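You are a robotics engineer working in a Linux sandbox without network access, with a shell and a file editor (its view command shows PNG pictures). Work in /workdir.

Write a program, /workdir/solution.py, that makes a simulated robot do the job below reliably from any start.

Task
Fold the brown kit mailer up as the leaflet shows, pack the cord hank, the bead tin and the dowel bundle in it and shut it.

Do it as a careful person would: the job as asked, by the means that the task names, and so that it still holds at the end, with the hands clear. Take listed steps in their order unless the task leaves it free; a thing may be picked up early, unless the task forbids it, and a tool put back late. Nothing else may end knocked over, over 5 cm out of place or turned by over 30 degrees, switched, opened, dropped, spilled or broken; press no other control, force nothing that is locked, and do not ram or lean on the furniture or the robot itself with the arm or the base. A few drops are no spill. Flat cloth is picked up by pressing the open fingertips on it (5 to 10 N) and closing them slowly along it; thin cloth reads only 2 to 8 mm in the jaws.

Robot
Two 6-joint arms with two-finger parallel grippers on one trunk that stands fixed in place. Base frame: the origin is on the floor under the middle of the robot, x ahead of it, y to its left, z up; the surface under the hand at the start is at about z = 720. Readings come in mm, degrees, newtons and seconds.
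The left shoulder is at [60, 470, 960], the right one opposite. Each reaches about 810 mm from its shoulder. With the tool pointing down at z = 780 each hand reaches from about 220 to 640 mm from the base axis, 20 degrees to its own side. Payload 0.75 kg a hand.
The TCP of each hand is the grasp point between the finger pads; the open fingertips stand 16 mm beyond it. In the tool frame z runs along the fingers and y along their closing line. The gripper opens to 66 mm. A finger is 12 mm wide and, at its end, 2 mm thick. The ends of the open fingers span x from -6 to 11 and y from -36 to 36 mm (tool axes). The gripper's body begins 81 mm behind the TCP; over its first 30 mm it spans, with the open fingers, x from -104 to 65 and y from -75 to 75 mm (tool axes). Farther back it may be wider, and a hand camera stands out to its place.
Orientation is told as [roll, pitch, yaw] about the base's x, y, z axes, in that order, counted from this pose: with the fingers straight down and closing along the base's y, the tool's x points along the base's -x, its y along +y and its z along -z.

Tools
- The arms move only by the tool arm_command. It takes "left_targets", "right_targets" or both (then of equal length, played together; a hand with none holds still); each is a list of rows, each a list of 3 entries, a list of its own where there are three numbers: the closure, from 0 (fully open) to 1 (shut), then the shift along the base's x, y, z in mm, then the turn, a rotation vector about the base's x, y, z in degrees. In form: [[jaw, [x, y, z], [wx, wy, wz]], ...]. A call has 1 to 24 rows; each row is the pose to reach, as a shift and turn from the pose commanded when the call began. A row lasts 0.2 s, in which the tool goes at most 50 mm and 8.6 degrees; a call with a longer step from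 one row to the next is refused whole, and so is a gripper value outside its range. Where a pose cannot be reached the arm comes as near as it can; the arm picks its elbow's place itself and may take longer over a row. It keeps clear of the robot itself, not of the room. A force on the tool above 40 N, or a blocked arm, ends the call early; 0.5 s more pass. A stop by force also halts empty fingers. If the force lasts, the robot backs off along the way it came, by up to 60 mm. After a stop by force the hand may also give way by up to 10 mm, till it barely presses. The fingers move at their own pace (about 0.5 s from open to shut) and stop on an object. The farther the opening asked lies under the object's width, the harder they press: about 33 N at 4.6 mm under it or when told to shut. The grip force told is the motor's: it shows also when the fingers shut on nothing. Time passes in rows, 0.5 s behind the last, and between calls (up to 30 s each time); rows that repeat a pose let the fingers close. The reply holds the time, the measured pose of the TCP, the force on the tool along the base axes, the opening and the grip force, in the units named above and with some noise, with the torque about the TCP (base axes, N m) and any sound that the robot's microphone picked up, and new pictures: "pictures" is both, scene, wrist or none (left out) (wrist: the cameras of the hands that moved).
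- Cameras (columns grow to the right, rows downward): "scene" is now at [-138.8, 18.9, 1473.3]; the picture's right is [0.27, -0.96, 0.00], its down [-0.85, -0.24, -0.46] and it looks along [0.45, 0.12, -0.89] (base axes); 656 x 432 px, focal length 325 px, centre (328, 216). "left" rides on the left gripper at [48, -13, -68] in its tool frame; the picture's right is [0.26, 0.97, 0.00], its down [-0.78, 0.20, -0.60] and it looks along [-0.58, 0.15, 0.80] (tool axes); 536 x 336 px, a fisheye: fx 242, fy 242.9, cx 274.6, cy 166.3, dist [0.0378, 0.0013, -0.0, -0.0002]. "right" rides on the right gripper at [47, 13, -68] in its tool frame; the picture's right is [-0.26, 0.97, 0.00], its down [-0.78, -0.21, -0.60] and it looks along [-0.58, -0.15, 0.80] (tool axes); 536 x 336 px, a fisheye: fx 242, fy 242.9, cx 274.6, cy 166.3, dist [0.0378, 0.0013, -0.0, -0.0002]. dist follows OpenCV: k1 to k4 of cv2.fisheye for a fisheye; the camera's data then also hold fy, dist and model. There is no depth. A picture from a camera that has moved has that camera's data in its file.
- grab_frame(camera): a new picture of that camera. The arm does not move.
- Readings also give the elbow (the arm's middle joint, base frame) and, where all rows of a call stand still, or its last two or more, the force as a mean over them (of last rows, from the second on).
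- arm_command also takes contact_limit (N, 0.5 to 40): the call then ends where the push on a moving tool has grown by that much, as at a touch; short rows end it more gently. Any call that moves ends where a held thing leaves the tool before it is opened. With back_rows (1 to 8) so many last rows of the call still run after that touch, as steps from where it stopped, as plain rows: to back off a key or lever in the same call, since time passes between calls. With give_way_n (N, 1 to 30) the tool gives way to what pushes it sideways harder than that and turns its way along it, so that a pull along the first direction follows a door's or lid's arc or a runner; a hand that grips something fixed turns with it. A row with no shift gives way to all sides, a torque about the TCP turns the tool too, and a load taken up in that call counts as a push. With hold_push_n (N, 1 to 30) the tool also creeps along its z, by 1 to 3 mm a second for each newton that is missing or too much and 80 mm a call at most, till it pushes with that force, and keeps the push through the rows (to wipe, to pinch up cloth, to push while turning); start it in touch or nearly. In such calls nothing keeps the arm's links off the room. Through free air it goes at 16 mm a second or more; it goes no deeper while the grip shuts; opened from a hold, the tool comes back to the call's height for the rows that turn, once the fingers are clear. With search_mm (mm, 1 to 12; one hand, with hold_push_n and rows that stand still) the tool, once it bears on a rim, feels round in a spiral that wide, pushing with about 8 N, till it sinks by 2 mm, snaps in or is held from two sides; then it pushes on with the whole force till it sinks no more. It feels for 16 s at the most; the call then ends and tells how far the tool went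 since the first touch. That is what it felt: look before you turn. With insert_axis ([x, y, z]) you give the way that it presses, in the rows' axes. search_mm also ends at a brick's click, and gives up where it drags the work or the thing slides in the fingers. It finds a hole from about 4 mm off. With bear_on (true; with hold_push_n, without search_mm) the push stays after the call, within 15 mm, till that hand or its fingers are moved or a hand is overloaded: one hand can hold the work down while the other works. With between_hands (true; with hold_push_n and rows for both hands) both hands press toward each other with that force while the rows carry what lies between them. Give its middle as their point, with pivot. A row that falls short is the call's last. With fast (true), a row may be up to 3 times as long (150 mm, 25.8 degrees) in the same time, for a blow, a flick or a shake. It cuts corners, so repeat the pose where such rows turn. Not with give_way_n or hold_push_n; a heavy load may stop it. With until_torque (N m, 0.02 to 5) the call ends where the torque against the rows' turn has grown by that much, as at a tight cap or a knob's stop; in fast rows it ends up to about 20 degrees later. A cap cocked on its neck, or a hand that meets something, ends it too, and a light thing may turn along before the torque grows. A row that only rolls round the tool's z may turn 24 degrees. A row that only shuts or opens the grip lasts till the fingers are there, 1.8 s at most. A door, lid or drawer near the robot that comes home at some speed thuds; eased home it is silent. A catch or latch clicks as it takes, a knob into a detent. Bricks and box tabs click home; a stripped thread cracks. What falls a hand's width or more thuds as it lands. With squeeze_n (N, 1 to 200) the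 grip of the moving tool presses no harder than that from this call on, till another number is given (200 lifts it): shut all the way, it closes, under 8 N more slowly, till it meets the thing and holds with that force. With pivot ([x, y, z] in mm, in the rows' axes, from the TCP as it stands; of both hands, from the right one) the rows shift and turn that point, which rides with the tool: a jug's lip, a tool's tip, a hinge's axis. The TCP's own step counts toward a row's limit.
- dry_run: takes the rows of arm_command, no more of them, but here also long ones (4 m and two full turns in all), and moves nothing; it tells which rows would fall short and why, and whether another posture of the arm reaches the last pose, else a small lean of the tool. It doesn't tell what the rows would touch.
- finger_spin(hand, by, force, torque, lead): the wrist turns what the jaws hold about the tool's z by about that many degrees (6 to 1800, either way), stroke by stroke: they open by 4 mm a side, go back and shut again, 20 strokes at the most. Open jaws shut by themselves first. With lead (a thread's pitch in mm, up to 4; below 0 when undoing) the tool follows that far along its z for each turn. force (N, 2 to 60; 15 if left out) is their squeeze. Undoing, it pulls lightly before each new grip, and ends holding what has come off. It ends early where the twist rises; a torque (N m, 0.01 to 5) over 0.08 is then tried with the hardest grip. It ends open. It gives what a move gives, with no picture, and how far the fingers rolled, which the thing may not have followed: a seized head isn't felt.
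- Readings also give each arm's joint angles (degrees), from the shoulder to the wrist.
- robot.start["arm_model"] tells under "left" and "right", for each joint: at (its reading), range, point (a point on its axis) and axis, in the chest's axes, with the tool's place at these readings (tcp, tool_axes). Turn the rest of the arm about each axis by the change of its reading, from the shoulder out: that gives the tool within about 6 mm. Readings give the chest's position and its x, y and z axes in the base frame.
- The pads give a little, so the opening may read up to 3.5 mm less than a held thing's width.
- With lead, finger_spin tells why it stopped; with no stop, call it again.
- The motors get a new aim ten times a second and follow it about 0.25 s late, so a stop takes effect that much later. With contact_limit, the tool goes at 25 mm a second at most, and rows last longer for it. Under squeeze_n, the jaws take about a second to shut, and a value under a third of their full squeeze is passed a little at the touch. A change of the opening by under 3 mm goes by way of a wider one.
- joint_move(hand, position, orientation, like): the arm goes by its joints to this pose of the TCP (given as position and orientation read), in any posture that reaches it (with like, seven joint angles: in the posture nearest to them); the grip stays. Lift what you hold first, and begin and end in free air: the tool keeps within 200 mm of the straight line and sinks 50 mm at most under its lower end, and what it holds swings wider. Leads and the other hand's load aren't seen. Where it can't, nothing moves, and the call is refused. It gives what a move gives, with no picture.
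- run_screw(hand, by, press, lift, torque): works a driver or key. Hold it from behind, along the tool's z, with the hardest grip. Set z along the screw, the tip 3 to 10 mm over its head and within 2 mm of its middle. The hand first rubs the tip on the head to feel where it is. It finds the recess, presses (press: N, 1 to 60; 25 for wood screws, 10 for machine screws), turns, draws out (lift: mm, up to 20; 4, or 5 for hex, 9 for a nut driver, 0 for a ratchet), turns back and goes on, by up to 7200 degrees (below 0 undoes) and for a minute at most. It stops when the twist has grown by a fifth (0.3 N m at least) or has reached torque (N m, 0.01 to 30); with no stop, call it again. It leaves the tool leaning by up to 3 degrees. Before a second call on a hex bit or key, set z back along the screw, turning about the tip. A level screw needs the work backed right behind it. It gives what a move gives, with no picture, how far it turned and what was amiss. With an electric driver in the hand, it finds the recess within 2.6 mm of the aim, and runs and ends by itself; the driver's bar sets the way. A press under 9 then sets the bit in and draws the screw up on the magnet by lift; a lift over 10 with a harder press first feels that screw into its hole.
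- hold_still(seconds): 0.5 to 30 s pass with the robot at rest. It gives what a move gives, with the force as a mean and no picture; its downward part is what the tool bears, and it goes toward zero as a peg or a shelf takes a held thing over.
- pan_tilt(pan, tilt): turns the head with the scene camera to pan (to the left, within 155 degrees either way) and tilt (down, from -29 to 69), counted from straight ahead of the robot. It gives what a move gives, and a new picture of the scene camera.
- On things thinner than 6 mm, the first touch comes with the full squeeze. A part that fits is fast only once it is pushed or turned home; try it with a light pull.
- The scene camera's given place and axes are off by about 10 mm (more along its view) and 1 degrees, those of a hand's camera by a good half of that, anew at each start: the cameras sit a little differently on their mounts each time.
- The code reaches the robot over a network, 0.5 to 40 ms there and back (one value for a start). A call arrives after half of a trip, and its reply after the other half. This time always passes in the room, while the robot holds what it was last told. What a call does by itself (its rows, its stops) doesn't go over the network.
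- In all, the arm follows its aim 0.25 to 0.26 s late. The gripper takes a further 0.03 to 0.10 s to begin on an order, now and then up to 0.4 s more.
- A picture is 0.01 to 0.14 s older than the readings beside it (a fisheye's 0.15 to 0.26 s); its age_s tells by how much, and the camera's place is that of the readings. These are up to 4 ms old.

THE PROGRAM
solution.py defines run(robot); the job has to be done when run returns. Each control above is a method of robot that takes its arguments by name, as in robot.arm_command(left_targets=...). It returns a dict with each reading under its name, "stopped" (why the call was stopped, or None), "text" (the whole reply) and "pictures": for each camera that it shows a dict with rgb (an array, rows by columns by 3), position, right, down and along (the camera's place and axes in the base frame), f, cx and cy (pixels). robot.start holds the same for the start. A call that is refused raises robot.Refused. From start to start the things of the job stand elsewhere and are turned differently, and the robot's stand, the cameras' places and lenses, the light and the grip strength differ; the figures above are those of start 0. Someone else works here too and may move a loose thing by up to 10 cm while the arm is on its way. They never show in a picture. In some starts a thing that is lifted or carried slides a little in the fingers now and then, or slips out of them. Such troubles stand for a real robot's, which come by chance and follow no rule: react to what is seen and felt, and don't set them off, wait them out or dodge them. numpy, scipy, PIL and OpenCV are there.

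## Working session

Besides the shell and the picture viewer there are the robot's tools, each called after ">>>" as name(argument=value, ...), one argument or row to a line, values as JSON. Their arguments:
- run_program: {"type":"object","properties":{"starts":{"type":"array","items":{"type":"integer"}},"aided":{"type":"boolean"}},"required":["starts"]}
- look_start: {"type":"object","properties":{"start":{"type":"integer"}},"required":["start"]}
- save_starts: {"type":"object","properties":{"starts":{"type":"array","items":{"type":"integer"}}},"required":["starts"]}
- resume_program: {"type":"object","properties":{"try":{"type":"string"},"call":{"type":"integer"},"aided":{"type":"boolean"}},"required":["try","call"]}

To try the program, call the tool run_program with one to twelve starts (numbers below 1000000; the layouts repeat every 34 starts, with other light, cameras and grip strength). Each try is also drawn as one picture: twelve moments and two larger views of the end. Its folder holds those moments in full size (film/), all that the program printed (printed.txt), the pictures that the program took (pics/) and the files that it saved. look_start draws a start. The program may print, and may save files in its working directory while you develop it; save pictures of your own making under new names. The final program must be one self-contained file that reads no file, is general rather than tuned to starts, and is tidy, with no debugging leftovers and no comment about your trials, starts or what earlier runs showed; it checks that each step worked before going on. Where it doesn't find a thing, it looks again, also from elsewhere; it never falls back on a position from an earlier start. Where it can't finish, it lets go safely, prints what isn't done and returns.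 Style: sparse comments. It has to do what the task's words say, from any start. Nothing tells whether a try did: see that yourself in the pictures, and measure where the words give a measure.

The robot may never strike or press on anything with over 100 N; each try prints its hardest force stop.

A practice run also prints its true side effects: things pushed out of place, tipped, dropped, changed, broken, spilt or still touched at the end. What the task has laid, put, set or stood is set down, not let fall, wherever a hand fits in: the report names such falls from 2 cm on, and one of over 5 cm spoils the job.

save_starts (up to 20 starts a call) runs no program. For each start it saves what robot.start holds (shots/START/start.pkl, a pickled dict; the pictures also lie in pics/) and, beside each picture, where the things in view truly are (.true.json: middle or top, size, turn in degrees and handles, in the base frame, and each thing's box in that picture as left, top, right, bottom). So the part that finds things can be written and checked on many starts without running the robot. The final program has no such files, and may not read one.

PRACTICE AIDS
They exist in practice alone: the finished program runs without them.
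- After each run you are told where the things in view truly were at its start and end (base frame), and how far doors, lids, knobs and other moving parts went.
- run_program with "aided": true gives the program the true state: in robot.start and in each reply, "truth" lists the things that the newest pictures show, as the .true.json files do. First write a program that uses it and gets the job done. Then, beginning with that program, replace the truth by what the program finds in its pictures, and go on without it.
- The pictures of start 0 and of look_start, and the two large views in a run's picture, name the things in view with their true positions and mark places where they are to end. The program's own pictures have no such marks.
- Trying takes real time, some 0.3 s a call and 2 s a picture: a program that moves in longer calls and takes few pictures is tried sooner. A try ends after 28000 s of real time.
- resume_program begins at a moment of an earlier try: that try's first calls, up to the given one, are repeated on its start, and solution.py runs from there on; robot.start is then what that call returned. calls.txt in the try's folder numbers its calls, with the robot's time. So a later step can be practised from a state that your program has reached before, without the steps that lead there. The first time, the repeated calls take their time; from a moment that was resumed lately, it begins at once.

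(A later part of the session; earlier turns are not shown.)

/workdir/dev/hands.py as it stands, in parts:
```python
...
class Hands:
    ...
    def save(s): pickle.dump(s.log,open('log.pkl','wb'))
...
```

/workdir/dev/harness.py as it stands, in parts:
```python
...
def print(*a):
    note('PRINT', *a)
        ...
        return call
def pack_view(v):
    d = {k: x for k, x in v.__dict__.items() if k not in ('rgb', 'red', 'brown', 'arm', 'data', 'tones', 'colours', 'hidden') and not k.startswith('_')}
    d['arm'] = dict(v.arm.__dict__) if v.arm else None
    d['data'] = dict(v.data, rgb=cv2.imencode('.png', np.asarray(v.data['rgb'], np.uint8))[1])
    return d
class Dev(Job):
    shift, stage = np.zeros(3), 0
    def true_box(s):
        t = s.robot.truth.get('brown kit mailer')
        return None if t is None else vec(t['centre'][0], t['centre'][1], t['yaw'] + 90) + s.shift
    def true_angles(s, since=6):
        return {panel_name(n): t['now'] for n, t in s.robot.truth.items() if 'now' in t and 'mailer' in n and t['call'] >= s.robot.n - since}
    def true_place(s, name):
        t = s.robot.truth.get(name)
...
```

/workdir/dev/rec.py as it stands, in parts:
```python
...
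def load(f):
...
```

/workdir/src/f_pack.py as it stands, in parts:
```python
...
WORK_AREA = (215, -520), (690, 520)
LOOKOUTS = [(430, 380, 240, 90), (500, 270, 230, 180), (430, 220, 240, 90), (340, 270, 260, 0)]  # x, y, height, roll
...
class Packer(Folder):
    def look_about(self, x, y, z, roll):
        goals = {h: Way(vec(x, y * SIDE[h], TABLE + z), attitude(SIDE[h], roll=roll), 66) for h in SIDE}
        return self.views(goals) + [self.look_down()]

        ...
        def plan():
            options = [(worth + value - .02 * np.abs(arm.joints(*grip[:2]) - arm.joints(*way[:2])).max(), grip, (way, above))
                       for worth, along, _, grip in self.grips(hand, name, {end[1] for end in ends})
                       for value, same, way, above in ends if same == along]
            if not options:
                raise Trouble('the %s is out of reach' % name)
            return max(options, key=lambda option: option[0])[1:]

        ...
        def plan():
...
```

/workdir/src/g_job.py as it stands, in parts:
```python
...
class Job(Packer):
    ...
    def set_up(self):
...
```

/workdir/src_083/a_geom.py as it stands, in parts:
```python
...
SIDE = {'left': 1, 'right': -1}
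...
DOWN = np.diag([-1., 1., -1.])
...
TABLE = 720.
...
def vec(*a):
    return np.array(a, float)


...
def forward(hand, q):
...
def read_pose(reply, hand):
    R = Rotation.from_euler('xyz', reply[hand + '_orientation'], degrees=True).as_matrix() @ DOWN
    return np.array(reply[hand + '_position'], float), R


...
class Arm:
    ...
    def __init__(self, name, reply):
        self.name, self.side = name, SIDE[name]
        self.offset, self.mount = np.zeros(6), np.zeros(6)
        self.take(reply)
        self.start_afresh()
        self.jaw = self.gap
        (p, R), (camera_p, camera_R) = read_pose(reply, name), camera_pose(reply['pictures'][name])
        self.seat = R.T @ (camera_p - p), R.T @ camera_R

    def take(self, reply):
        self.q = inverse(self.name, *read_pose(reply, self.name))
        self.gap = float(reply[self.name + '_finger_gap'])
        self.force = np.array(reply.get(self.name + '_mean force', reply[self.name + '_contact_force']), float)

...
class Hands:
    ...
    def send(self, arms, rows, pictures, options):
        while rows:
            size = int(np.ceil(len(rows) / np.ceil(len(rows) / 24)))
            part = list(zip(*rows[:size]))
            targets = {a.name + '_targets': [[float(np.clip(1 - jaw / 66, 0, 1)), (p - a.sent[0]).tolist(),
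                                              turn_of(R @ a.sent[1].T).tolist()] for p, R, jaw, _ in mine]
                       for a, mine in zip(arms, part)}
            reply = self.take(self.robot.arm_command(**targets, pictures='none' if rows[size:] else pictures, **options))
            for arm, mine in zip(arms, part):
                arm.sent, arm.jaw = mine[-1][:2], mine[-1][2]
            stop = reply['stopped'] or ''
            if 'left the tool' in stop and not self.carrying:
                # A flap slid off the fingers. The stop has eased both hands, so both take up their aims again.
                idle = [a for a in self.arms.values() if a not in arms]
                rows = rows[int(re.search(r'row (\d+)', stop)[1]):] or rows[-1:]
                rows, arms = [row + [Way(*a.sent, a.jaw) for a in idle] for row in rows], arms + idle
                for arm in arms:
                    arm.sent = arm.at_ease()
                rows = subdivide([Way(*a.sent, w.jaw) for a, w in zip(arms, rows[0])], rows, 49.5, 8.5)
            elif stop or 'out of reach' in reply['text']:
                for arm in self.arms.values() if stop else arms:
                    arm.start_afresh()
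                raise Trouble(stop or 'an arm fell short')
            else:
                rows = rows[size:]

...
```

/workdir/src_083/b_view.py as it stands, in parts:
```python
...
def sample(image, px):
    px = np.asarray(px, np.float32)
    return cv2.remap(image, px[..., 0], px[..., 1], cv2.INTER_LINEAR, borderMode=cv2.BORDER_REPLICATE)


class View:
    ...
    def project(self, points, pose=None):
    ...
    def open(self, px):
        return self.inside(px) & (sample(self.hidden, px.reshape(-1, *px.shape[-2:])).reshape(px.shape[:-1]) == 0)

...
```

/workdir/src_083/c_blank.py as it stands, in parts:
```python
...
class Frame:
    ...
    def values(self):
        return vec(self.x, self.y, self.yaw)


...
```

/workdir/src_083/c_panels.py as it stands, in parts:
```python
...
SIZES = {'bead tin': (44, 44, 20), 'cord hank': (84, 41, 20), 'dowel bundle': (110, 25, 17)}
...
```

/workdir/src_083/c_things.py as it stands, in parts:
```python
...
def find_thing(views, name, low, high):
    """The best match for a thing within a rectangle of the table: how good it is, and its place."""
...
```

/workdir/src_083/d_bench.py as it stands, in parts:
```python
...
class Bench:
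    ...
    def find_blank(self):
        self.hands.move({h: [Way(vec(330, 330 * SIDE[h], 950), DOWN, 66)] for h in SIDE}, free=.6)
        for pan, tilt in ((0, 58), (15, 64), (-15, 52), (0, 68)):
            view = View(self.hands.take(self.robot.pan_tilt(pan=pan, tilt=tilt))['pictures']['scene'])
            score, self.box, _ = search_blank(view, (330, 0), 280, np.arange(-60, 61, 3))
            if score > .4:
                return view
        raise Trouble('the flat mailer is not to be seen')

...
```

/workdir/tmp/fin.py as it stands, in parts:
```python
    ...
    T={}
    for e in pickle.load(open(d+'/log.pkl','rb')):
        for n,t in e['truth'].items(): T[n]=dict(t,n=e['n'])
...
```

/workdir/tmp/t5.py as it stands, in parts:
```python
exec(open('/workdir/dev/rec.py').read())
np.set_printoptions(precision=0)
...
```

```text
truly, at the start (base frame, mm): brown kit mailer middle [333.0, -71.0, 721.0], turned -61.0 degrees; cord hank middle [580.0, 199.0, 730.0], turned -103.0 degrees; brown kit mailer inside top [336.0, -69.0, 723.0], turned -61.0 degrees; bead tin middle [309.0, 169.0, 730.0], turned 80.0 degrees; dowel bundle middle [518.0, -376.0, 728.0], turned -107.0 degrees; brown kit mailer right outer wall middle [393.0, -178.0, 721.0], turned to -0.0 degrees (shut 90.0, open 0.0); brown kit mailer right wall top middle [409.0, -206.0, 721.0], turned to 0.0 degrees (shut 90.0, open 0.0); brown kit mailer right inner wall middle [425.0, -234.0, 721.0], turned to 0.0 degrees (shut 90.0, open 0.0); brown kit mailer right back ear middle [460.0, -130.0, 721.0], turned to 0.0 degrees (shut 90.0, open 0.0); brown kit mailer right front ear middle [318.0, -210.0, 721.0], turned to -0.0 degrees (shut 90.0, open 0.0); brown kit mailer left back ear middle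 [348.0, 68.0, 721.0], turned to 0.0 degrees (shut 90.0, open 0.0); brown kit mailer left outer wall middle [273.0, 35.0, 721.0], turned to -0.0 degrees (shut 90.0, open 0.0); brown kit mailer left wall top middle [257.0, 63.0, 721.0], turned to 0.0 degrees (shut 90.0, open 0.0); brown kit mailer back wall middle [405.0, -30.0, 721.0], turned to -0.0 degrees (shut 90.0, open 0.0); brown kit mailer right lid wing middle [527.0, -80.0, 721.0], turned to 0.0 degrees (shut 90.0, open 0.0); brown kit mailer left lid wing middle [426.0, 100.0, 721.0], turned to 0.0 degrees (shut 90.0, open 0.0)
truly, at the end (base frame, mm): brown kit mailer middle [397.0, -25.0, 721.0], turned -92.0 degrees; cord hank middle [427.0, -53.0, 733.0], turned -93.0 degrees; brown kit mailer inside top [401.0, -25.0, 723.0], turned -92.0 degrees; bead tin middle [426.0, 18.0, 733.0], turned 87.0 degrees; dowel bundle middle [381.0, -20.0, 731.0], turned -92.0 degrees; brown kit mailer left lid wing middle [444.0, 53.0, 834.0], turned to 98.3 degrees (shut 90.0, open 0.0); brown kit mailer left wall top middle [399.0, 65.0, 780.0], turned to 86.6 degrees (shut 90.0, open 0.0); brown kit mailer right lid wing middle [439.0, -105.0, 834.0], turned to 97.9 degrees (shut 90.0, open 0.0); brown kit mailer right wall top middle [394.0, -115.0, 780.0], turned to 86.2 degrees (shut 90.0, open 0.0); brown kit mailer left front ear middle [366.0, 66.0, 752.0], turned to 89.4 degrees (shut 90.0, open 0.0); brown kit mailer left outer wall middle [399.0, 69.0, 751.0], turned to 89.5 degrees (shut 90.0, open 0.0); brown kit mailer right front ear middle [361.0, -114.0, 752.0], turned to 89.4 degrees (shut 90.0, open 0.0); brown kit mailer left inner wall middle [399.0, 61.0, 751.0], turned to 92.7 degrees (shut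 90.0, open 0.0); brown kit mailer right outer wall middle [394.0, -119.0, 751.0], turned to 89.5 degrees (shut 90.0, open 0.0); brown kit mailer right inner wall middle [394.0, -111.0, 751.0], turned to 93.1 degrees (shut 90.0, open 0.0); brown kit mailer tuck flap middle [446.0, -26.0, 897.0], turned to 63.8 degrees (shut 90.0, open 0.0)
truly, parts that move: brown kit mailer right outer wall turns from 90 (shut) to 0 (open) degrees: -0 at the start, -0 to 91.6 on the way, 89.5 at the end; brown kit mailer right wall top turns from 90 (shut) to 0 (open) degrees: 0 at the start, -0.8 to 88.5 on the way, 86.2 at the end; brown kit mailer right inner wall turns from 90 (shut) to 0 (open) degrees: 0 at the start, -0.1 to 109.4 on the way, 93.1 at the end; brown kit mailer right back ear turns from 90 (shut) to 0 (open) degrees: 0 at the start, -18.8 to 146.6 on the way, 89.4 at the end; brown kit mailer right front ear turns from 90 (shut) to 0 (open) degrees: -0 at the start, -12.2 to 156.9 on the way, 89.4 at the end; brown kit mailer left back ear turns from 90 (shut) to 0 (open) degrees: 0 at the start, -18.8 to 149.1 on the way, 89.4 at the end; brown kit mailer left outer wall turns from 90 (shut) to 0 (open) degrees: -0 at the start, -0.2 to 91.8 on the way, 89.5 at the end; brown kit mailer left wall top turns from 90 (shut) to 0 (open) degrees: 0 at the start, -0.8 to 88.5 on the way, 86.6 at the end

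start 35: the program ran to its end; ended at 1178 s after 489 calls; force stops 1, the hardest at 40 N; side effects: none; picture: runs/084_start35/film.png
truly, at the start (base frame, mm): brown kit mailer middle [379.0, -1.0, 721.0], turned -58.0 degrees; cord hank middle [491.0, 312.0, 730.0], turned -153.0 degrees; brown kit mailer inside top [382.0, 1.0, 723.0], turned -58.0 degrees; bead tin middle [321.0, 296.0, 730.0], turned -82.0 degrees; dowel bundle middle [547.0, -303.0, 728.0], turned 34.0 degrees; brown kit mailer left back ear middle [388.0, 139.0, 721.0], turned to 0.0 degrees (shut 90.0, open 0.0); brown kit mailer front wall middle [309.0, -45.0, 721.0], turned to 0.0 degrees (shut 90.0, open 0.0); brown kit mailer left inner wall middle [280.0, 157.0, 721.0], turned to 0.0 degrees (shut 90.0, open 0.0); brown kit mailer left wall top middle [297.0, 130.0, 721.0], turned to 0.0 degrees (shut 90.0, open 0.0); brown kit mailer right front ear middle [370.0, -140.0, 721.0], turned to -0.0 degrees (shut 90.0, open 0.0); brown kit mailer left lid wing middle [464.0, 174.0, 721.0], turned to 0.0 degrees (shut 90.0, open 0.0); brown kit mailer left outer wall middle [314.0, 103.0, 721.0], turned to -0.0 degrees (shut 90.0, open 0.0); brown kit mailer right outer wall middle [444.0, -105.0, 721.0], turned to -0.0 degrees (shut 90.0, open 0.0); brown kit mailer right wall top middle [461.0, -132.0, 721.0], turned to 0.0 degrees (shut 90.0, open 0.0); brown kit mailer back wall middle [449.0, 43.0, 721.0], turned to -0.0 degrees (shut 90.0, open 0.0); brown kit mailer left front ear middle [249.0, 52.0, 721.0], turned to -0.0 degrees (shut 90.0, open 0.0)
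truly, at the end (base frame, mm): brown kit mailer left wall top middle [399.0, 77.0, 780.0], turned to 87.8 degrees (shut 90.0, open 0.0); brown kit mailer right wall top middle [402.0, -103.0, 780.0], turned to 86.4 degrees (shut 90.0, open 0.0); brown kit mailer right front ear middle [369.0, -104.0, 752.0], turned to 89.4 degrees (shut 90.0, open 0.0); brown kit mailer left front ear middle [366.0, 76.0, 752.0], turned to 89.5 degrees (shut 90.0, open 0.0); brown kit mailer left outer wall middle [399.0, 80.0, 751.0], turned to 89.5 degrees (shut 90.0, open 0.0); brown kit mailer left lid wing middle [401.0, 69.0, 756.0], turned to 88.9 degrees (shut 90.0, open 0.0); brown kit mailer right outer wall middle [402.0, -107.0, 751.0], turned to 89.5 degrees (shut 90.0, open 0.0); brown kit mailer right lid wing middle [404.0, -96.0, 756.0], turned to 89.1 degrees (shut 90.0, open 0.0); brown kit mailer left inner wall middle [399.0, 73.0, 751.0], turned to 91.5 degrees (shut 90.0, open 0.0); brown kit mailer right inner wall middle [402.0, -100.0, 751.0], turned to 92.9 degrees (shut 90.0, open 0.0); brown kit mailer lid middle [402.0, -13.0, 777.0], turned to 92.4 degrees (shut 90.0, open 0.0); brown kit mailer front wall middle [344.0, -14.0, 750.0], turned to 83.6 degrees (shut 90.0, open 0.0); brown kit mailer tuck flap middle [350.0, -14.0, 749.0], turned to 86.9 degrees (shut 90.0, open 0.0); brown kit mailer back wall middle [455.0, -12.0, 751.0], turned to 90.2 degrees (shut 90.0, open 0.0); yellow cord peg middle [427.0, 417.0, 730.0], turned -90.0 degrees; yellow swag cord middle [339.0, 485.0, 724.0]
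truly, parts that move: brown kit mailer left back ear turns from 90 (shut) to 0 (open) degrees: 0 at the start, -19 to 144 on the way, 89.4 at the end; brown kit mailer front wall turns from 90 (shut) to 0 (open) degrees: 0 at the start, 0 to 140 on the way, 83.6 at the end; brown kit mailer left inner wall turns from 90 (shut) to 0 (open) degrees: 0 at the start, -0.7 to 109.2 on the way, 91.5 at the end; brown kit mailer left wall top turns from 90 (shut) to 0 (open) degrees: 0 at the start, -0.9 to 92.2 on the way, 87.8 at the end; brown kit mailer right front ear turns from 90 (shut) to 0 (open) degrees: -0 at the start, -8.3 to 144.7 on the way, 89.4 at the end; brown kit mailer left lid wing turns from 90 (shut) to 0 (open) degrees: 0 at the start, -3.5 to 143.1 on the way, 88.9 at the end; brown kit mailer left outer wall turns from 90 (shut) to 0 (open) degrees: -0 at the start, -0.6 to 90.8 on the way, 89.5 at the end; brown kit mailer right outer wall turns from 90 (shut) to 0 (open) degrees: -0 at the start, -0.9 to 90.7 on the way, 89.5 at the end

start 47: the program ran to its end; ended at 1195 s after 477 calls; force stops 0; side effects: none; picture: runs/084_start47/film.png
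truly, at the start (base frame, mm): brown kit mailer middle [331.0, 7.0, 721.0], turned -121.0 degrees; cord hank middle [517.0, 220.0, 730.0], turned -129.0 degrees; brown kit mailer inside top [334.0, 5.0, 723.0], turned -121.0 degrees; bead tin middle [418.0, 315.0, 730.0], turned -31.0 degrees; dowel bundle middle [399.0, -301.0, 728.0], turned 177.0 degrees; brown kit mailer left inner wall middle [426.0, 168.0, 721.0], turned to 0.0 degrees (shut 90.0, open 0.0); brown kit mailer left wall top middle [410.0, 140.0, 721.0], turned to 0.0 degrees (shut 90.0, open 0.0); brown kit mailer left front ear middle [318.0, 146.0, 721.0], turned to -0.0 degrees (shut 90.0, open 0.0); brown kit mailer right outer wall middle [268.0, -98.0, 721.0], turned to -0.0 degrees (shut 90.0, open 0.0); brown kit mailer left outer wall middle [393.0, 112.0, 721.0], turned to -0.0 degrees (shut 90.0, open 0.0); brown kit mailer right wall top middle [252.0, -126.0, 721.0], turned to 0.0 degrees (shut 90.0, open 0.0); brown kit mailer right front ear middle [203.0, -49.0, 721.0], turned to -0.0 degrees (shut 90.0, open 0.0); yellow cord peg middle [327.0, 417.0, 730.0], turned -90.0 degrees; brown kit mailer right back ear middle [343.0, -132.0, 721.0], turned to 0.0 degrees (shut 90.0, open 0.0); brown kit mailer right inner wall middle [236.0, -154.0, 721.0], turned to 0.0 degrees (shut 90.0, open 0.0); brown kit mailer front wall middle [259.0, 49.0, 721.0], turned to 0.0 degrees (shut 90.0, open 0.0)
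truly, at the end (base frame, mm): brown kit mailer left wall top middle [401.0, 100.0, 780.0], turned to 88.0 degrees (shut 90.0, open 0.0); brown kit mailer right wall top middle [413.0, -80.0, 780.0], turned to 86.6 degrees (shut 90.0, open 0.0); brown kit mailer left front ear middle [368.0, 97.0, 752.0], turned to 89.5 degrees (shut 90.0, open 0.0); brown kit mailer right front ear middle [380.0, -83.0, 752.0], turned to 89.5 degrees (shut 90.0, open 0.0); brown kit mailer left outer wall middle [401.0, 103.0, 751.0], turned to 89.5 degrees (shut 90.0, open 0.0); brown kit mailer left lid wing middle [402.0, 90.0, 756.0], turned to 94.1 degrees (shut 90.0, open 0.0); brown kit mailer left inner wall middle [401.0, 96.0, 751.0], turned to 91.3 degrees (shut 90.0, open 0.0); brown kit mailer right outer wall middle [413.0, -84.0, 751.0], turned to 89.5 degrees (shut 90.0, open 0.0); brown kit mailer right lid wing middle [413.0, -70.0, 756.0], turned to 95.5 degrees (shut 90.0, open 0.0); brown kit mailer right inner wall middle [413.0, -77.0, 751.0], turned to 92.7 degrees (shut 90.0, open 0.0); brown kit mailer lid middle [407.0, 10.0, 777.0], turned to 91.2 degrees (shut 90.0, open 0.0); brown kit mailer front wall middle [350.0, 6.0, 750.0], turned to 83.6 degrees (shut 90.0, open 0.0); brown kit mailer tuck flap middle [356.0, 6.0, 749.0], turned to 88.2 degrees (shut 90.0, open 0.0); brown kit mailer back wall middle [460.0, 13.0, 751.0], turned to 91.3 degrees (shut 90.0, open 0.0); yellow cord peg middle [327.0, 417.0, 730.0], turned -90.0 degrees; yellow swag cord middle [239.0, 485.0, 724.0]
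truly, parts that move: brown kit mailer left inner wall turns from 90 (shut) to 0 (open) degrees: 0 at the start, 0 to 109.4 on the way, 91.3 at the end; brown kit mailer left wall top turns from 90 (shut) to 0 (open) degrees: 0 at the start, -0.8 to 92.3 on the way, 88 at the end; brown kit mailer left front ear turns from 90 (shut) to 0 (open) degrees: -0 at the start, -7.4 to 152.2 on the way, 89.5 at the end; brown kit mailer right outer wall turns from 90 (shut) to 0 (open) degrees: -0 at the start, -0.9 to 90.9 on the way, 89.5 at the end; brown kit mailer left outer wall turns from 90 (shut) to 0 (open) degrees: -0 at the start, -0.1 to 91.1 on the way, 89.5 at the end; brown kit mailer right wall top turns from 90 (shut) to 0 (open) degrees: 0 at the start, -0.8 to 93.2 on the way, 86.6 at the end; brown kit mailer right front ear turns from 90 (shut) to 0 (open) degrees: -0 at the start, -8.6 to 152.2 on the way, 89.5 at the end; brown kit mailer right back ear turns from 90 (shut) to 0 (open) degrees: 0 at the start, -19.9 to 142.3 on the way, 89.5 at the end

start 48: the program ran to its end; ended at 1113 s after 463 calls; force stops 0; side effects: none; picture: runs/084_start48/film.png
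truly, at the start (base frame, mm): brown kit mailer middle [343.0, 16.0, 721.0], turned -91.0 degrees; cord hank middle [587.0, 211.0, 730.0], turned -115.0 degrees; brown kit mailer inside top [347.0, 16.0, 723.0], turned -91.0 degrees; bead tin middle [462.0, 215.0, 730.0], turned 17.0 degrees; dowel bundle middle [479.0, -205.0, 728.0], turned -31.0 degrees; brown kit mailer right front ear middle [259.0, -96.0, 721.0], turned to -0.0 degrees (shut 90.0, open 0.0); brown kit mailer left wall top middle [347.0, 171.0, 721.0], turned to 0.0 degrees (shut 90.0, open 0.0); brown kit mailer left outer wall middle [346.0, 138.0, 721.0], turned to -0.0 degrees (shut 90.0, open 0.0); brown kit mailer left inner wall middle [347.0, 202.0, 721.0], turned to 0.0 degrees (shut 90.0, open 0.0); brown kit mailer left front ear middle [264.0, 131.0, 721.0], turned to -0.0 degrees (shut 90.0, open 0.0); brown kit mailer right outer wall middle [341.0, -107.0, 721.0], turned to -0.0 degrees (shut 90.0, open 0.0); brown kit mailer right wall top middle [340.0, -139.0, 721.0], turned to 0.0 degrees (shut 90.0, open 0.0); brown kit mailer front wall middle [261.0, 18.0, 721.0], turned to 0.0 degrees (shut 90.0, open 0.0); brown kit mailer right inner wall middle [339.0, -171.0, 721.0], turned to 0.0 degrees (shut 90.0, open 0.0); brown kit mailer left back ear middle [427.0, 128.0, 721.0], turned to 0.0 degrees (shut 90.0, open 0.0); brown kit mailer right back ear middle [423.0, -99.0, 721.0], turned to 0.0 degrees (shut 90.0, open 0.0)
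truly, at the end (base frame, mm): brown kit mailer left wall top middle [394.0, 103.0, 780.0], turned to 88.4 degrees (shut 90.0, open 0.0); brown kit mailer right wall top middle [398.0, -77.0, 780.0], turned to 89.9 degrees (shut 90.0, open 0.0); brown kit mailer left front ear middle [360.0, 103.0, 751.0], turned to 89.4 degrees (shut 90.0, open 0.0); brown kit mailer right front ear middle [365.0, -78.0, 751.0], turned to 89.4 degrees (shut 90.0, open 0.0); brown kit mailer left outer wall middle [394.0, 107.0, 751.0], turned to 89.5 degrees (shut 90.0, open 0.0); brown kit mailer left lid wing middle [395.0, 94.0, 756.0], turned to 94.6 degrees (shut 90.0, open 0.0); brown kit mailer left inner wall middle [394.0, 100.0, 751.0], turned to 90.9 degrees (shut 90.0, open 0.0); brown kit mailer right lid wing middle [399.0, -68.0, 756.0], turned to 90.6 degrees (shut 90.0, open 0.0); brown kit mailer right outer wall middle [398.0, -80.0, 751.0], turned to 89.5 degrees (shut 90.0, open 0.0); brown kit mailer right inner wall middle [398.0, -73.0, 751.0], turned to 89.4 degrees (shut 90.0, open 0.0); brown kit mailer lid middle [396.0, 13.0, 777.0], turned to 91.2 degrees (shut 90.0, open 0.0); brown kit mailer front wall middle [339.0, 12.0, 750.0], turned to 83.9 degrees (shut 90.0, open 0.0); brown kit mailer tuck flap middle [345.0, 12.0, 749.0], turned to 88.2 degrees (shut 90.0, open 0.0); yellow cord peg middle [377.0, 367.0, 730.0], turned -90.0 degrees; yellow swag cord middle [289.0, 435.0, 724.0]; green cord peg middle [542.0, 418.0, 730.0], turned -90.0 degrees
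truly, parts that move: brown kit mailer right front ear turns from 90 (shut) to 0 (open) degrees: -0 at the start, -7 to 147.6 on the way, 89.4 at the end; brown kit mailer left wall top turns from 90 (shut) to 0 (open) degrees: 0 at the start, -0.8 to 91.3 on the way, 88.4 at the end; brown kit mailer left outer wall turns from 90 (shut) to 0 (open) degrees: -0 at the start, -0.8 to 90.8 on the way, 89.5 at the end; brown kit mailer left inner wall turns from 90 (shut) to 0 (open) degrees: 0 at the start, 0 to 109.4 on the way, 90.9 at the end; brown kit mailer left front ear turns from 90 (shut) to 0 (open) degrees: -0 at the start, -6.7 to 145.3 on the way, 89.4 at the end; brown kit mailer right outer wall turns from 90 (shut) to 0 (open) degrees: -0 at the start, -1.4 to 90.9 on the way, 89.5 at the end; brown kit mailer right wall top turns from 90 (shut) to 0 (open) degrees: 0 at the start, -0.7 to 91.8 on the way, 89.9 at the end; brown kit mailer front wall turns from 90 (shut) to 0 (open) degrees: 0 at the start, 0 to 139.5 on the way, 83.9 at the end
```

```bash
cd /workdir; for s in 43 66; do echo "#### $s"; cut -c1-220 runs/084_start$s/out.txt | grep -v -E 'held thing left|click' | tail -42; done
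```

```text
#### 43
== find the mailer and the things  call 0 clock 0 real 0
calibrated [331.   52.5   6. ] shift [5.  6.5 1. ]
GAVE UP the cord hank is not to be seen
#### 66
187 seen [403. -21.   2.]  s0.91 F=84(84) lFE=-1(-0) rFE=-2(-3)
== turn in the ears  call 187 clock 446 real 535
209 seen [403. -21.   2.]  s0.91 F=79(80) B=78(80) rFE=93(94) rBE=87(88)
229 seen [403. -21.   2.]  s0.95 F=79(80) B=73(74) lFE=92(93) lBE=88(89)
244 seen [403. -21.   2.]  s0.96 F=86(84) B=83(83)
== roll the side walls  call 244 clock 628 real 743
260 seen [403. -20.   2.]  s0.95 rO=4(0) rT=-2(4) rI=11(9)
274 seen [404. -20.   2.]  s0.94 rO=47(50) rT=30(45) rI=36(12)
294 seen [406. -20.   2.] err [ 1.6 -4.1 -0.7] s0.97 rO=88(90) rT=62(80) rI=111(99)
303 seen [406. -20.   2.] err [ 1.5 -4.1 -0.8] s0.95 
319 seen [406. -22.   1.] err [ 1.7 -4.2 -0.5] s0.95 lO=3(0) lT=-2(11) lI=10(2)
333 seen [408. -23.   1.] err [ 2.4 -5.4 -0.7] s0.93 lO=48(50) lT=30(46) lI=24(4)
353 seen [408. -34.  -1.] err [ 1.9 -4.1 -0.2] s0.95 lBE=79(89) lO=89(90) lT=77(80) lI=98(99)
360 seen [409. -34.  -1.] err [ 2.4 -4.3 -0.3] s0.95 
== pack the things  call 360 clock 874 real 1048
361 locate cord hank [537. 229.  91.] [528.5 233.  -90.5]
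375 seen [409. -35.  -1.] err [ 2.1 -4.6 -0.1] s0.95 
375 locate cord hank [439. -56.  86.] [439.5 -57.  -91.5]
376 locate bead tin [337. 296.   0.] [332.5 297.   78.5]
390 seen [411. -34.  -1.] err [ 2.3 -4.1 -1. ] s0.96 
390 locate bead tin [442.  10.   0.] [435.5  14.   87.5]
391 locate dowel bundle [ 518. -396.   71.] [ 530.5 -384.  -108.5]
404 seen [409. -35.  -2.]  s0.96 
404 locate dowel bundle [396. -27.  89.] [391.5 -26.  -91.5]
== fold the wings and the tuck flap  call 404 clock 951 real 1131
420 seen [408. -34.  -2.]  s0.97 B=83(84) Lid=2(3) Tk=68(64)
435 seen [410. -35.  -3.]  s0.98 B=83(84) Lid=1(2) lW=37(34)
448 seen [410. -34.  -4.]  s0.97 B=83 Lid=-0(-2) lW=98(98)
462 seen [410. -35.  -4.] err [ 2.  -4.1 -0.5] s0.96 B=84(84) Lid=-1(0) rW=35(34)
475 seen [412. -37.  -4.]  s0.96 B=83 Lid=1(-4) rW=95(98)
== shut the lid  call 475 clock 1131 real 1348
PRINT shut the lid: a place is out of the left hand's reach
479 seen [412. -37.  -4.] err [ 2.4 -4.  -0.2] s0.97 Lid=0(0) Tk=66(64)
PRINT shut the lid: a place is out of the left hand's reach
483 seen [412. -37.  -4.]  s0.97 Lid=1(0) Tk=66(64)
PRINT shut the lid: a place is out of the left hand's reach
487 seen [412. -37.  -4.] err [ 2.2 -4.1 -0.1] s0.99 Lid=0(0) Tk=66(64)
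PRINT shut the lid: a place is out of the left hand's reach
491 seen [412. -37.  -4.]  s0.98 Lid=0(0) Tk=66(64)
PRINT shut the lid: a place is out of the left hand's reach
495 seen [412. -37.  -4.]  s0.98 Lid=1(0) Tk=66(64)
GAVE UP could not shut the lid
```

```bash
cd /workdir && for d in runs/084_start*; do echo "## $d: $(grep -E 'PRINT|GAVE|CRASH|force|blocked' $d/out.txt | cut -c1-170 | tr '\n' ';')"; done
```

```text
## runs/084_start34:    !! 90 ['drag:1154', 'try_once:1788', 'attempt:1797'] ['stopped in row 4 (left hand): the force on the tool passed its limit at 40 N (the readings are from after the st;PRINT slide the mailer into place: stopped in row 4 (left hand): the force on the tool passed its limit at 40 N (the readings are from after the stop); the commanded pose;
## runs/084_start35:    !! 88 ['drag:1154', 'try_once:1788', 'attempt:1797'] ['stopped in row 4 (left hand): the force on the tool passed its limit at 40 N (the readings are from after the st;PRINT slide the mailer into place: stopped in row 4 (left hand): the force on the tool passed its limit at 40 N (the readings are from after the stop); the commanded pose;
## runs/084_start38: 
## runs/084_start41: 
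## runs/084_start43: GAVE UP the cord hank is not to be seen;
## runs/084_start45:    !! 81 ['drag:1154', 'try_once:1788', 'attempt:1797'] ['stopped in row 4 (left hand): the force on the tool passed its limit at 40 N (the readings are from after the st;PRINT slide the mailer into place: stopped in row 4 (left hand): the force on the tool passed its limit at 40 N (the readings are from after the stop); the commanded pose;
## runs/084_start47: 
## runs/084_start48: 
## runs/084_start49:    !! 270 ['pry:1216', 'pry_side:1385', 'roll_side:1469'] ['stopped in row 4 (right hand): the force on the tool passed its limit at 40 N (the readings are from after the;PRINT roll the left wall: stopped in row 4 (right hand): the force on the tool passed its limit at 40 N (the readings are from after the stop); the commanded pose is now ;
## runs/084_start57: 
## runs/084_start64: 
## runs/084_start66: PRINT lift the lid: a flap slid off the right fingertip;PRINT lift the lid: a flap slid off the right fingertip;PRINT shut the lid: a place is out of the left hand's reach;PRINT shut the lid: a place is out of the left hand's reach;PRINT shut the lid: a place is out of the left hand's reach;PRINT shut the lid: a place is out of the left hand's reach;PRINT shut the lid: a place is out of the left hand's reach;GAVE UP could not shut the lid;
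```

```bash
cd /workdir && ls runs/084_start43 runs/084_start43/pics; ls dev tmp | head -150
```

```text
runs/084_start43:
calls.txt
film
film.png
log.pkl
out.txt
pics
printed.txt
solution.py

runs/084_start43/pics:
000_left.json
000_left.png
000_right.json
000_right.png
000_scene.json
000_scene.png
002_scene.json
002_scene.png
003_left.json
003_left.png
003_right.json
003_right.png
004_left.json
004_left.png
004_right.json
004_right.png
007_left.json
007_left.png
007_right.json
007_right.png
009_left.json
009_left.png
009_right.json
009_right.png
010_left.json
010_left.png
010_right.json
010_right.png
012_left.json
012_left.png
012_right.json
012_right.png
014_left.json
014_left.png
014_right.json
014_right.png
023_left.json
023_left.png
023_right.json
023_right.png
024_scene.json
024_scene.png
025_left.json
025_left.png
025_right.json
025_right.png
026_scene.json
026_scene.png
027_left.json
027_left.png
027_right.json
027_right.png
028_scene.json
028_scene.png
029_left.json
029_left.png
029_right.json
029_right.png
031_scene.json
031_scene.png
032_left.json
032_left.png
032_right.json
032_right.png
034_scene.json
034_scene.png
dev:
base.py
c.sh
dry.py
e1.py
e2.py
ev.py
flatfit.py
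hands.py
harness.py
lg.py
lib1.py
model.py
o.sh
ps.py
rec.py
x1.py
x10.py
x11.py
x12.py
x13.py
x14.py
x15.py
x16.py
x17.py
x18.py
x19.py
x2.py
x20.py
x21.py
x22.py
x23.py
x24.py
x25.py
x3.py
x30.py
x31.py
x4.py
x5.py
x6.py
x7.py
x8.py
x9.py

tmp:
a.jpg
a.png
b.jpg
d0.txt
d1.txt
d2.txt
e1.py
e2.py
e3.py
e82.py
e83.py
e84.py
e85.py
e_fold_twohand.py
e_grip.py
ed.py
ev.pkl
fin.py
fits.pkl
g1.py
g2.py
hz.py
j.png
ja.py
jb.py
jc.py
jd.py
lay.py
leaf.png
low.png
low.py
m.png
m1.py
m2.py
mont.py
p.py
parts.py
q.py
q2.py
q3.py
q4.py
q5.py
q6.py
q7.py
q8.py
rect.py
s1.py
s2.py
s3.py
sheet0.jpg
sheet1.jpg
sheet2.jpg
slots.py
smoke
smoke.py
src_077
st.py
sum.py
t1.py
t10.py
t11.py
t12.py
t13.py
t14.py
t15.py
t2.py
t3.py
t4.py
t5.py
t6.py
t7.py
t8.py
t9.py
und.py
v.png
v1.py
v2.py
v3.py
v4.py
w1.py
w2.py
```

```bash
cd /workdir && python3 - <<'E'
from PIL import Image
d='runs/084_start43/pics/'
fs=['023_left','025_left','027_left','029_left','032_left','026_scene']
W=Image.new('RGB',(536*3,336+432))
for i,f in enumerate(fs):
    im=Image.open(d+f+'.png').convert('RGB')
    if 'scene' in f: im=im.resize((536,353))
    W.paste(im,(536*(i%3),336*(i//3)))
W.save('tmp/m.png')
E
cat dev/rec.py; cat runs/084_start43/calls.txt | tail -14
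```

```text
import glob, pickle, sys, time
exec(''.join(open(f).read() for f in sorted(glob.glob('/workdir/src/*.py'))))
np.set_printoptions(precision=1, suppress=True, linewidth=200)
_s=open('/workdir/dev/harness.py').read(); exec(_s[_s.index('def panel_name'):_s.index('def print')])
def unpack(d):
    arm=None
    if d['arm']: arm=Arm.__new__(Arm); arm.__dict__.update(d['arm'])
    v=View(dict(d['data'],rgb=cv2.imdecode(d['data']['rgb'],1)),arm)
    v.__dict__.update({k:x for k,x in d.items() if k not in('arm','data')})
    return v
def load(f):
    r=pickle.load(open(f,'rb')); r['views']=[unpack(d).prepare(FakeHands(r['hands'])) for d in r['views']]
    T=r['truth']; m=T.get('brown kit mailer')
    r['tbox']=vec(m['centre'][0],m['centre'][1],m['yaw']+90)+r['shift'] if m else None
    r['fresh']=bool(m) and m['call']>=r['n']-3
    r['tang']={panel_name(n):t['now'] for n,t in T.items() if 'now' in t and 'mailer' in n and t['call']>=r['n']-4}
    r['tall']=dict(dict.fromkeys(PANELS,0.),**{panel_name(n):t['now'] for n,t in T.items() if 'now' in t and 'mailer' in n})
    r['tplace']={n:vec(*T[n]['centre'][:2],T[n]['yaw'])+r['shift'] for n in SIZES if n in T}
    import os; prev=[g for g in sorted(glob.glob(os.path.dirname(f)+'/box_*.pkl')) if g<f]; r['before']=dict(r['angles'])
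    if prev or r['n']<100:
        T=pickle.load(open(prev[-1],'rb'))['truth'] if prev else {}; old={panel_name(n):t['now'] for n,t in T.items() if 'now' in t and 'mailer' in n}
        r['before'].update({k:old.get(k,0.) for k in r.get('changed',())})
    return r
def wire(im,v,box,angles,col=(0,255,255),k=1):
    for name,(p,R) in folded(angles).items():
        P=PANELS[name][3]; P=np.vstack([np.linspace(a,b,8) for a,b in zip(P,np.roll(P,-1,0))])
        cv2.polylines(im,[np.int32((v.project(box(p+P@R.T))+.5)*k*16-8)],True,col,1,cv2.LINE_AA,4)
def pic(v,k=1):
    im=np.ascontiguousarray(np.asarray(v.data['rgb'],np.uint8)[...,::-1])
    return cv2.resize(im,None,fx=k,fy=k,interpolation=cv2.INTER_CUBIC) if k!=1 else im
def crop(v,im,k=1):
    return im if v.arm else im[int(30*k):int(366*k),int(60*k):int(596*k)]
class FakeHands:
    def __init__(s,d):
        s.arms={}
        for h in SIDE: a=s.arms[h]=Arm.__new__(Arm); a.__dict__.update(d[h])
    def __getitem__(s,h): return s.arms[h]
def job(r):
    J=Job.__new__(Job); J.hands=FakeHands(r['hands']); J.box=Frame(*r['box']); J.angles=dict(r['angles']); J.scene_pose=r['scene_pose']
    J.places={k:Frame(*v) for k,v in r['places'].items()}; J.latched={h for h in SIDE if J.angles[h+' outer']>85 and J.angles[h+' top']>78}
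    J.seen=dict(r['before']); return J
def show(views,shape,k=1):
    ims=[]
    for v in views:
        im=pic(v,k); im[cv2.resize(v.hidden,None,fx=k,fy=k)>0]//=2; e=shape.edges(v); w,off=evidence(v,e,2.5)
        for px,t,a,q in zip(e.px,e.along,e.alone,w):
            cv2.line(im,tuple(np.int32(((px-.8*t+.5)*k-.5)*16)),tuple(np.int32(((px+.8*t+.5)*k-.5)*16)),((0,255,0) if a else (255,255,0)) if q>.4 else ((0,0,255) if a else (255,0,255)),1,cv2.LINE_AA,4)
        ims.append(crop(v,im,k))
    return np.hstack(ims)
13 36.4 s arm_command
14 37.1 s arm_command
15 37.9 s arm_command
16 39.4 s arm_command
17 42.2 s arm_command
18 42.2 s grab_frame
19 46.0 s arm_command
20 46.1 s grab_frame
21 50.6 s arm_command
22 50.6 s grab_frame
23 56.4 s arm_command
24 56.5 s grab_frame
25 62.8 s arm_command
26 62.8 s grab_frame
```

View /workdir/tmp/m.png

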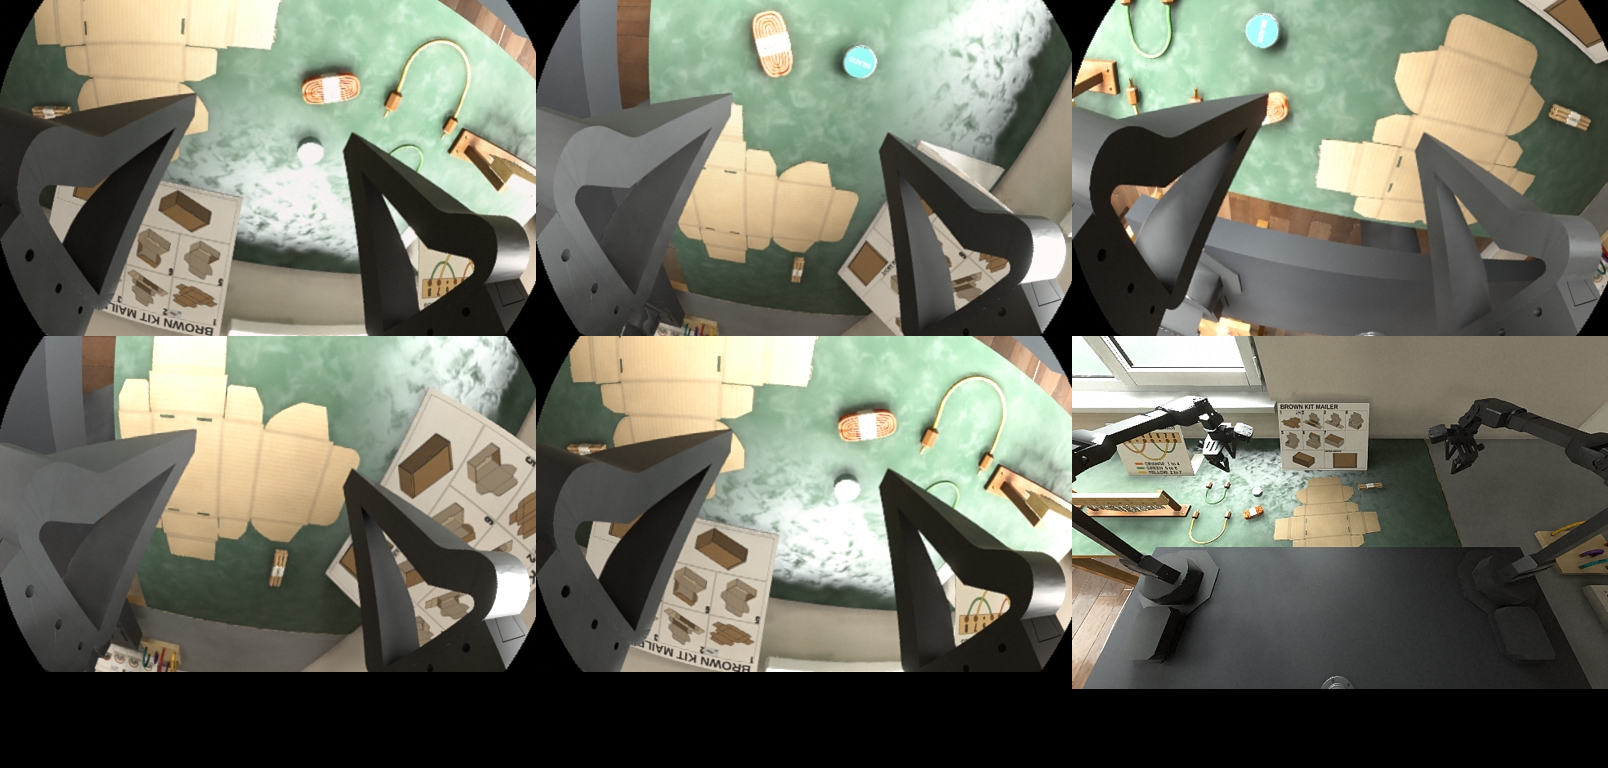

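```bash
cd /workdir && ls shots | tr '\n' ' '; cat > dev/replay.py <<'E'
"replay(run_dir) -> a robot that gives the logged replies"
exec(open('/workdir/dev/rec.py').read())
import json, os
from PIL import Image
class Replay:
    class Refused(Exception): pass
    def __init__(s, d):
        s.d, s.log, s.n = d, pickle.load(open(d + '/log.pkl', 'rb')), 0
        s.files = {c: sorted(glob.glob(d + '/pics/*_%s.png' % c)) for c in ('left', 'right', 'scene')}
        s.start = s.reply(s.log[0], ['left', 'right', 'scene'])
        for h in SIDE:   # the seat of the cameras: from a later picture
            pass
    def picture(s, c):
        f = s.files[c].pop(0); j = json.load(open(f[:-3] + 'json')); j['rgb'] = np.array(Image.open(f).convert('RGB')); return j
    def reply(s, e, cams):
        r = dict(text='\n'.join(e['ex']), stopped=None, pictures={c: s.picture(c) for c in cams})
        for h in SIDE:
            if e['joints']:
                p, R = forward(h, e['joints'][h]['q'])
                r[h + '_position'], r[h + '_orientation'] = p, Rotation.from_matrix(R @ DOWN).as_euler('xyz', degrees=True)
                r[h + '_finger_gap'], r[h + '_contact_force'] = e['tips'][h][3] if e['tips'] else 66, (0, 0, 0)
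        return r
    def __getattr__(s, k):
        def call(**kw):
            e = s.log[s.n]; s.n += 1
            assert e['k'] == k, (s.n, k, e['k'])
            cams = [kw['camera']] if k == 'grab_frame' else ['scene'] if k == 'pan_tilt' else [h for h in SIDE if h + '_targets' in kw] if kw.get('pictures') == 'wrist' else []
            return s.reply(e, cams)
        return call
E
cat runs/084_start43/pics/000_left.json; echo; cat runs/084_start43/pics/023_left.json
```

```text
0 1 10 11 12 13 14 15 16 17 18 19 2 20 21 22 23 24 25 26 27 28 29 3 30 31 32 33 4 5 6 7 8 9 {"position": [324.1, 316.2, 1022.9], "right": [-0.2528, 0.9675, 0.0087], "down": [0.7822, 0.1991, 0.5903], "along": [0.5694, 0.156, -0.8071], "f": 242.0, "cx": 274.6, "cy": 166.3, "fy": 242.9, "dist": [0.0378, 0.0013, -0.0, -0.0002], "model": "fisheye", "age_s": 0.221}
{"position": [293.6, 255.9, 1068.2], "right": [-0.261, 0.9641, -0.0482], "down": [0.7953, 0.243, 0.5554], "along": [0.5472, 0.1065, -0.8301], "f": 242.0, "cx": 274.6, "cy": 166.3, "fy": 242.9, "dist": [0.0378, 0.0013, -0.0, -0.0002], "model": "fisheye", "age_s": 0.223}
```

>>> save_starts(
  starts=[43,200,201,202,203,204,205,206,207,208,209,210,211,212,213,214,215,216,217,218],
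)

```text
shots/43: start.pkl, pics/000_scene.true.json, pics/000_right.true.json, pics/000_left.true.json
shots/200: start.pkl, pics/000_scene.true.json, pics/000_right.true.json, pics/000_left.true.json
shots/201: start.pkl, pics/000_scene.true.json, pics/000_right.true.json, pics/000_left.true.json
shots/202: start.pkl, pics/000_scene.true.json, pics/000_right.true.json, pics/000_left.true.json
shots/203: start.pkl, pics/000_scene.true.json, pics/000_right.true.json, pics/000_left.true.json
shots/204: start.pkl, pics/000_scene.true.json, pics/000_right.true.json, pics/000_left.true.json
shots/205: start.pkl, pics/000_scene.true.json, pics/000_right.true.json, pics/000_left.true.json
shots/206: start.pkl, pics/000_scene.true.json, pics/000_right.true.json, pics/000_left.true.json
shots/207: start.pkl, pics/000_scene.true.json, pics/000_right.true.json, pics/000_left.true.json
shots/208: start.pkl, pics/000_scene.true.json, pics/000_right.true.json, pics/000_left.true.json
shots/209: start.pkl, pics/000_scene.true.json, pics/000_right.true.json, pics/000_left.true.json
shots/210: start.pkl, pics/000_scene.true.json, pics/000_right.true.json, pics/000_left.true.json
shots/211: start.pkl, pics/000_scene.true.json, pics/000_right.true.json, pics/000_left.true.json
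shots/212: start.pkl, pics/000_scene.true.json, pics/000_right.true.json, pics/000_left.true.json
shots/213: start.pkl, pics/000_scene.true.json, pics/000_right.true.json, pics/000_left.true.json
shots/214: start.pkl, pics/000_scene.true.json, pics/000_right.true.json, pics/000_left.true.json
shots/215: start.pkl, pics/000_scene.true.json, pics/000_right.true.json, pics/000_left.true.json
shots/216: start.pkl, pics/000_scene.true.json, pics/000_right.true.json, pics/000_left.true.json
shots/217: start.pkl, pics/000_scene.true.json, pics/000_right.true.json, pics/000_left.true.json
shots/218: start.pkl, pics/000_scene.true.json, pics/000_right.true.json, pics/000_left.true.json
```

```bash
cd /workdir && cat > tmp/r43.py <<'E'
exec(open('/workdir/dev/replay.py').read())
R=Replay('/workdir/runs/084_start43'); R.start=pickle.load(open('/workdir/shots/43/start.pkl','rb'))
R.log[0]['joints']=R.log[0]['joints'] or R.log[1]['joints']
J=Job(R); keep={}
import builtins
orig=Job.search
def search(s,names,views):
    for lookout in LOOKOUTS: views=views+s.look_about(*lookout)
    keep['views']=views; raise SystemExit
Job.search=search
try: J.set_up()
except SystemExit: pass
print(J.box.values())
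_s=open('/workdir/dev/harness.py').read(); exec(_s[_s.index('def pack_view'):_s.index('class Dev')])
truth={}
for e in R.log:
    for k,t in e['truth'].items(): truth[k]=dict(t,call=e['n'])
pickle.dump(dict(views=[pack_view(v) for v in keep['views']],truth=truth,n=26,shift=vec(5,6.5,1),box=J.box.values(),angles=dict(J.angles),places={},hands={h:dict(J.hands[h].__dict__) for h in SIDE},scene_pose=J.scene_pose),open('/workdir/runs/084_start43/survey_026.pkl','wb'))
views=keep['views']
for n in SIZES:
    print(n,[ (round(float(s),2),np.round(p.values())) for k in (6,9,12,15) for s,p in [find_thing(views[:k],n,*WORK_AREA)]],truth[n]['centre'])
    c=np.array(truth[n]['centre'])+(5,6.5,0)
    print('  per view',[round(float(find_thing([v],n,c[:2]-12,c[:2]+12)[0]),2) for v in views])
E
python3 tmp/r43.py
```

```text
[331.   52.5   6. ]
bead tin [(0.62, array([495., 374.,   0.])), (0.7, array([495., 374.,   0.])), (0.69, array([495., 374.,   0.])), (0.63, array([495., 374.,   0.]))] [496.0, 369.0, 730.0]
  per view [0.23, 0.25, 0.47, 0.95, 0.3, 0.39, 0.93, 0.35, 0.43, 0.25, 0.53, 0.5, 0.29, 0.25, 0.47]
cord hank [(0.35, array([377., 364., 115.])), (0.38, array([378., 363., 115.])), (0.41, array([378., 364., 115.])), (0.43, array([378., 364., 114.]))] [383.0, 362.0, 730.0]
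  per view [0.38, 0.25, 0.79, 0.05, 0.23, 0.78, 0.33, 0.3, 0.78, 0.25, 0.2, 0.79, 0.29, 0.25, 0.79]
dowel bundle [(0.76, array([ 536., -135.,   97.])), (0.79, array([ 533., -135.,   98.])), (0.81, array([ 534., -135.,   98.])), (0.81, array([ 534., -135.,   98.]))] [532.0, -147.0, 728.0]
  per view [0.25, 0.34, 0.78, 0.72, 0.86, 0.78, 0.79, 0.88, 0.78, 0.79, 0.86, 0.78, 0.25, 0.33, 0.78]
```

```bash
cd /workdir && cat > tmp/r43b.py <<'E'
exec(open('/workdir/dev/rec.py').read())
r=load('/workdir/runs/084_start43/survey_026.pkl')
ims=[]
for v in r['views']:
    xs=378+np.arange(-60,60,.75); ys=364+np.arange(-60,60,.75)
    im,ok=v.plan(xs,ys,TABLE+15)
    X,Y=np.meshgrid(xs,ys,indexing='ij'); px=v.project(np.stack([X,Y,X*0+TABLE+15],-1))
    w=sample(v.colours,px)[...,0]
    ims.append(np.vstack([im[...,::-1]*ok[...,None],np.repeat(np.clip(w*255,0,255)[...,None],3,2)]))
    P=Frame(378,364,115)(np.array([(s*x,y,15) for s in (1,-1) for x in range(18,34,2) for y in range(-12,13,2)]))
    p=v.project(P)
    if v.open(p).mean()>.5: print(np.median(sample(v.rgb,p[None])[0],0),np.percentile(sample(v.colours,p[None])[0][:,0],(10,50,90))*100)
cv2.imwrite('/workdir/tmp/m.png',np.uint8(np.hstack([ims[i] for i in (0,2,3,6,9,12,4,7)])))
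E
python3 tmp/r43b.py; ls runs/08*/survey*.pkl | wc -l;  ls runs/*/survey*.pkl | wc -l; ls runs/*/thing*.pkl | wc -l
```

```text
[237.1 183.  138. ] [30.5 40.7 63.1]
[218.3 148.6  86.3] [51.5 69.4 87.3]
[249.3 218.1 174.3] [19.6 25.5 33.8]
[228.1 178.6 130.2] [ 3.8 38.6 83.9]
[218.  150.8  88.4] [47.4 66.5 84.4]
[238.  210.  175.3] [ 2.6 24.5 93. ]
[218.3 148.9  86.5] [49.2 68.1 85.5]
[246.3 195.  134.5] [ 8.4 39.2 71.6]
[216.9 145.7  84.5] [52.7 69.2 87.7]
[244.6 195.7 150.1] [25.6 36.9 57.8]
[216.7 145.1  84. ] [52.2 69.5 88. ]
54
95
399
```

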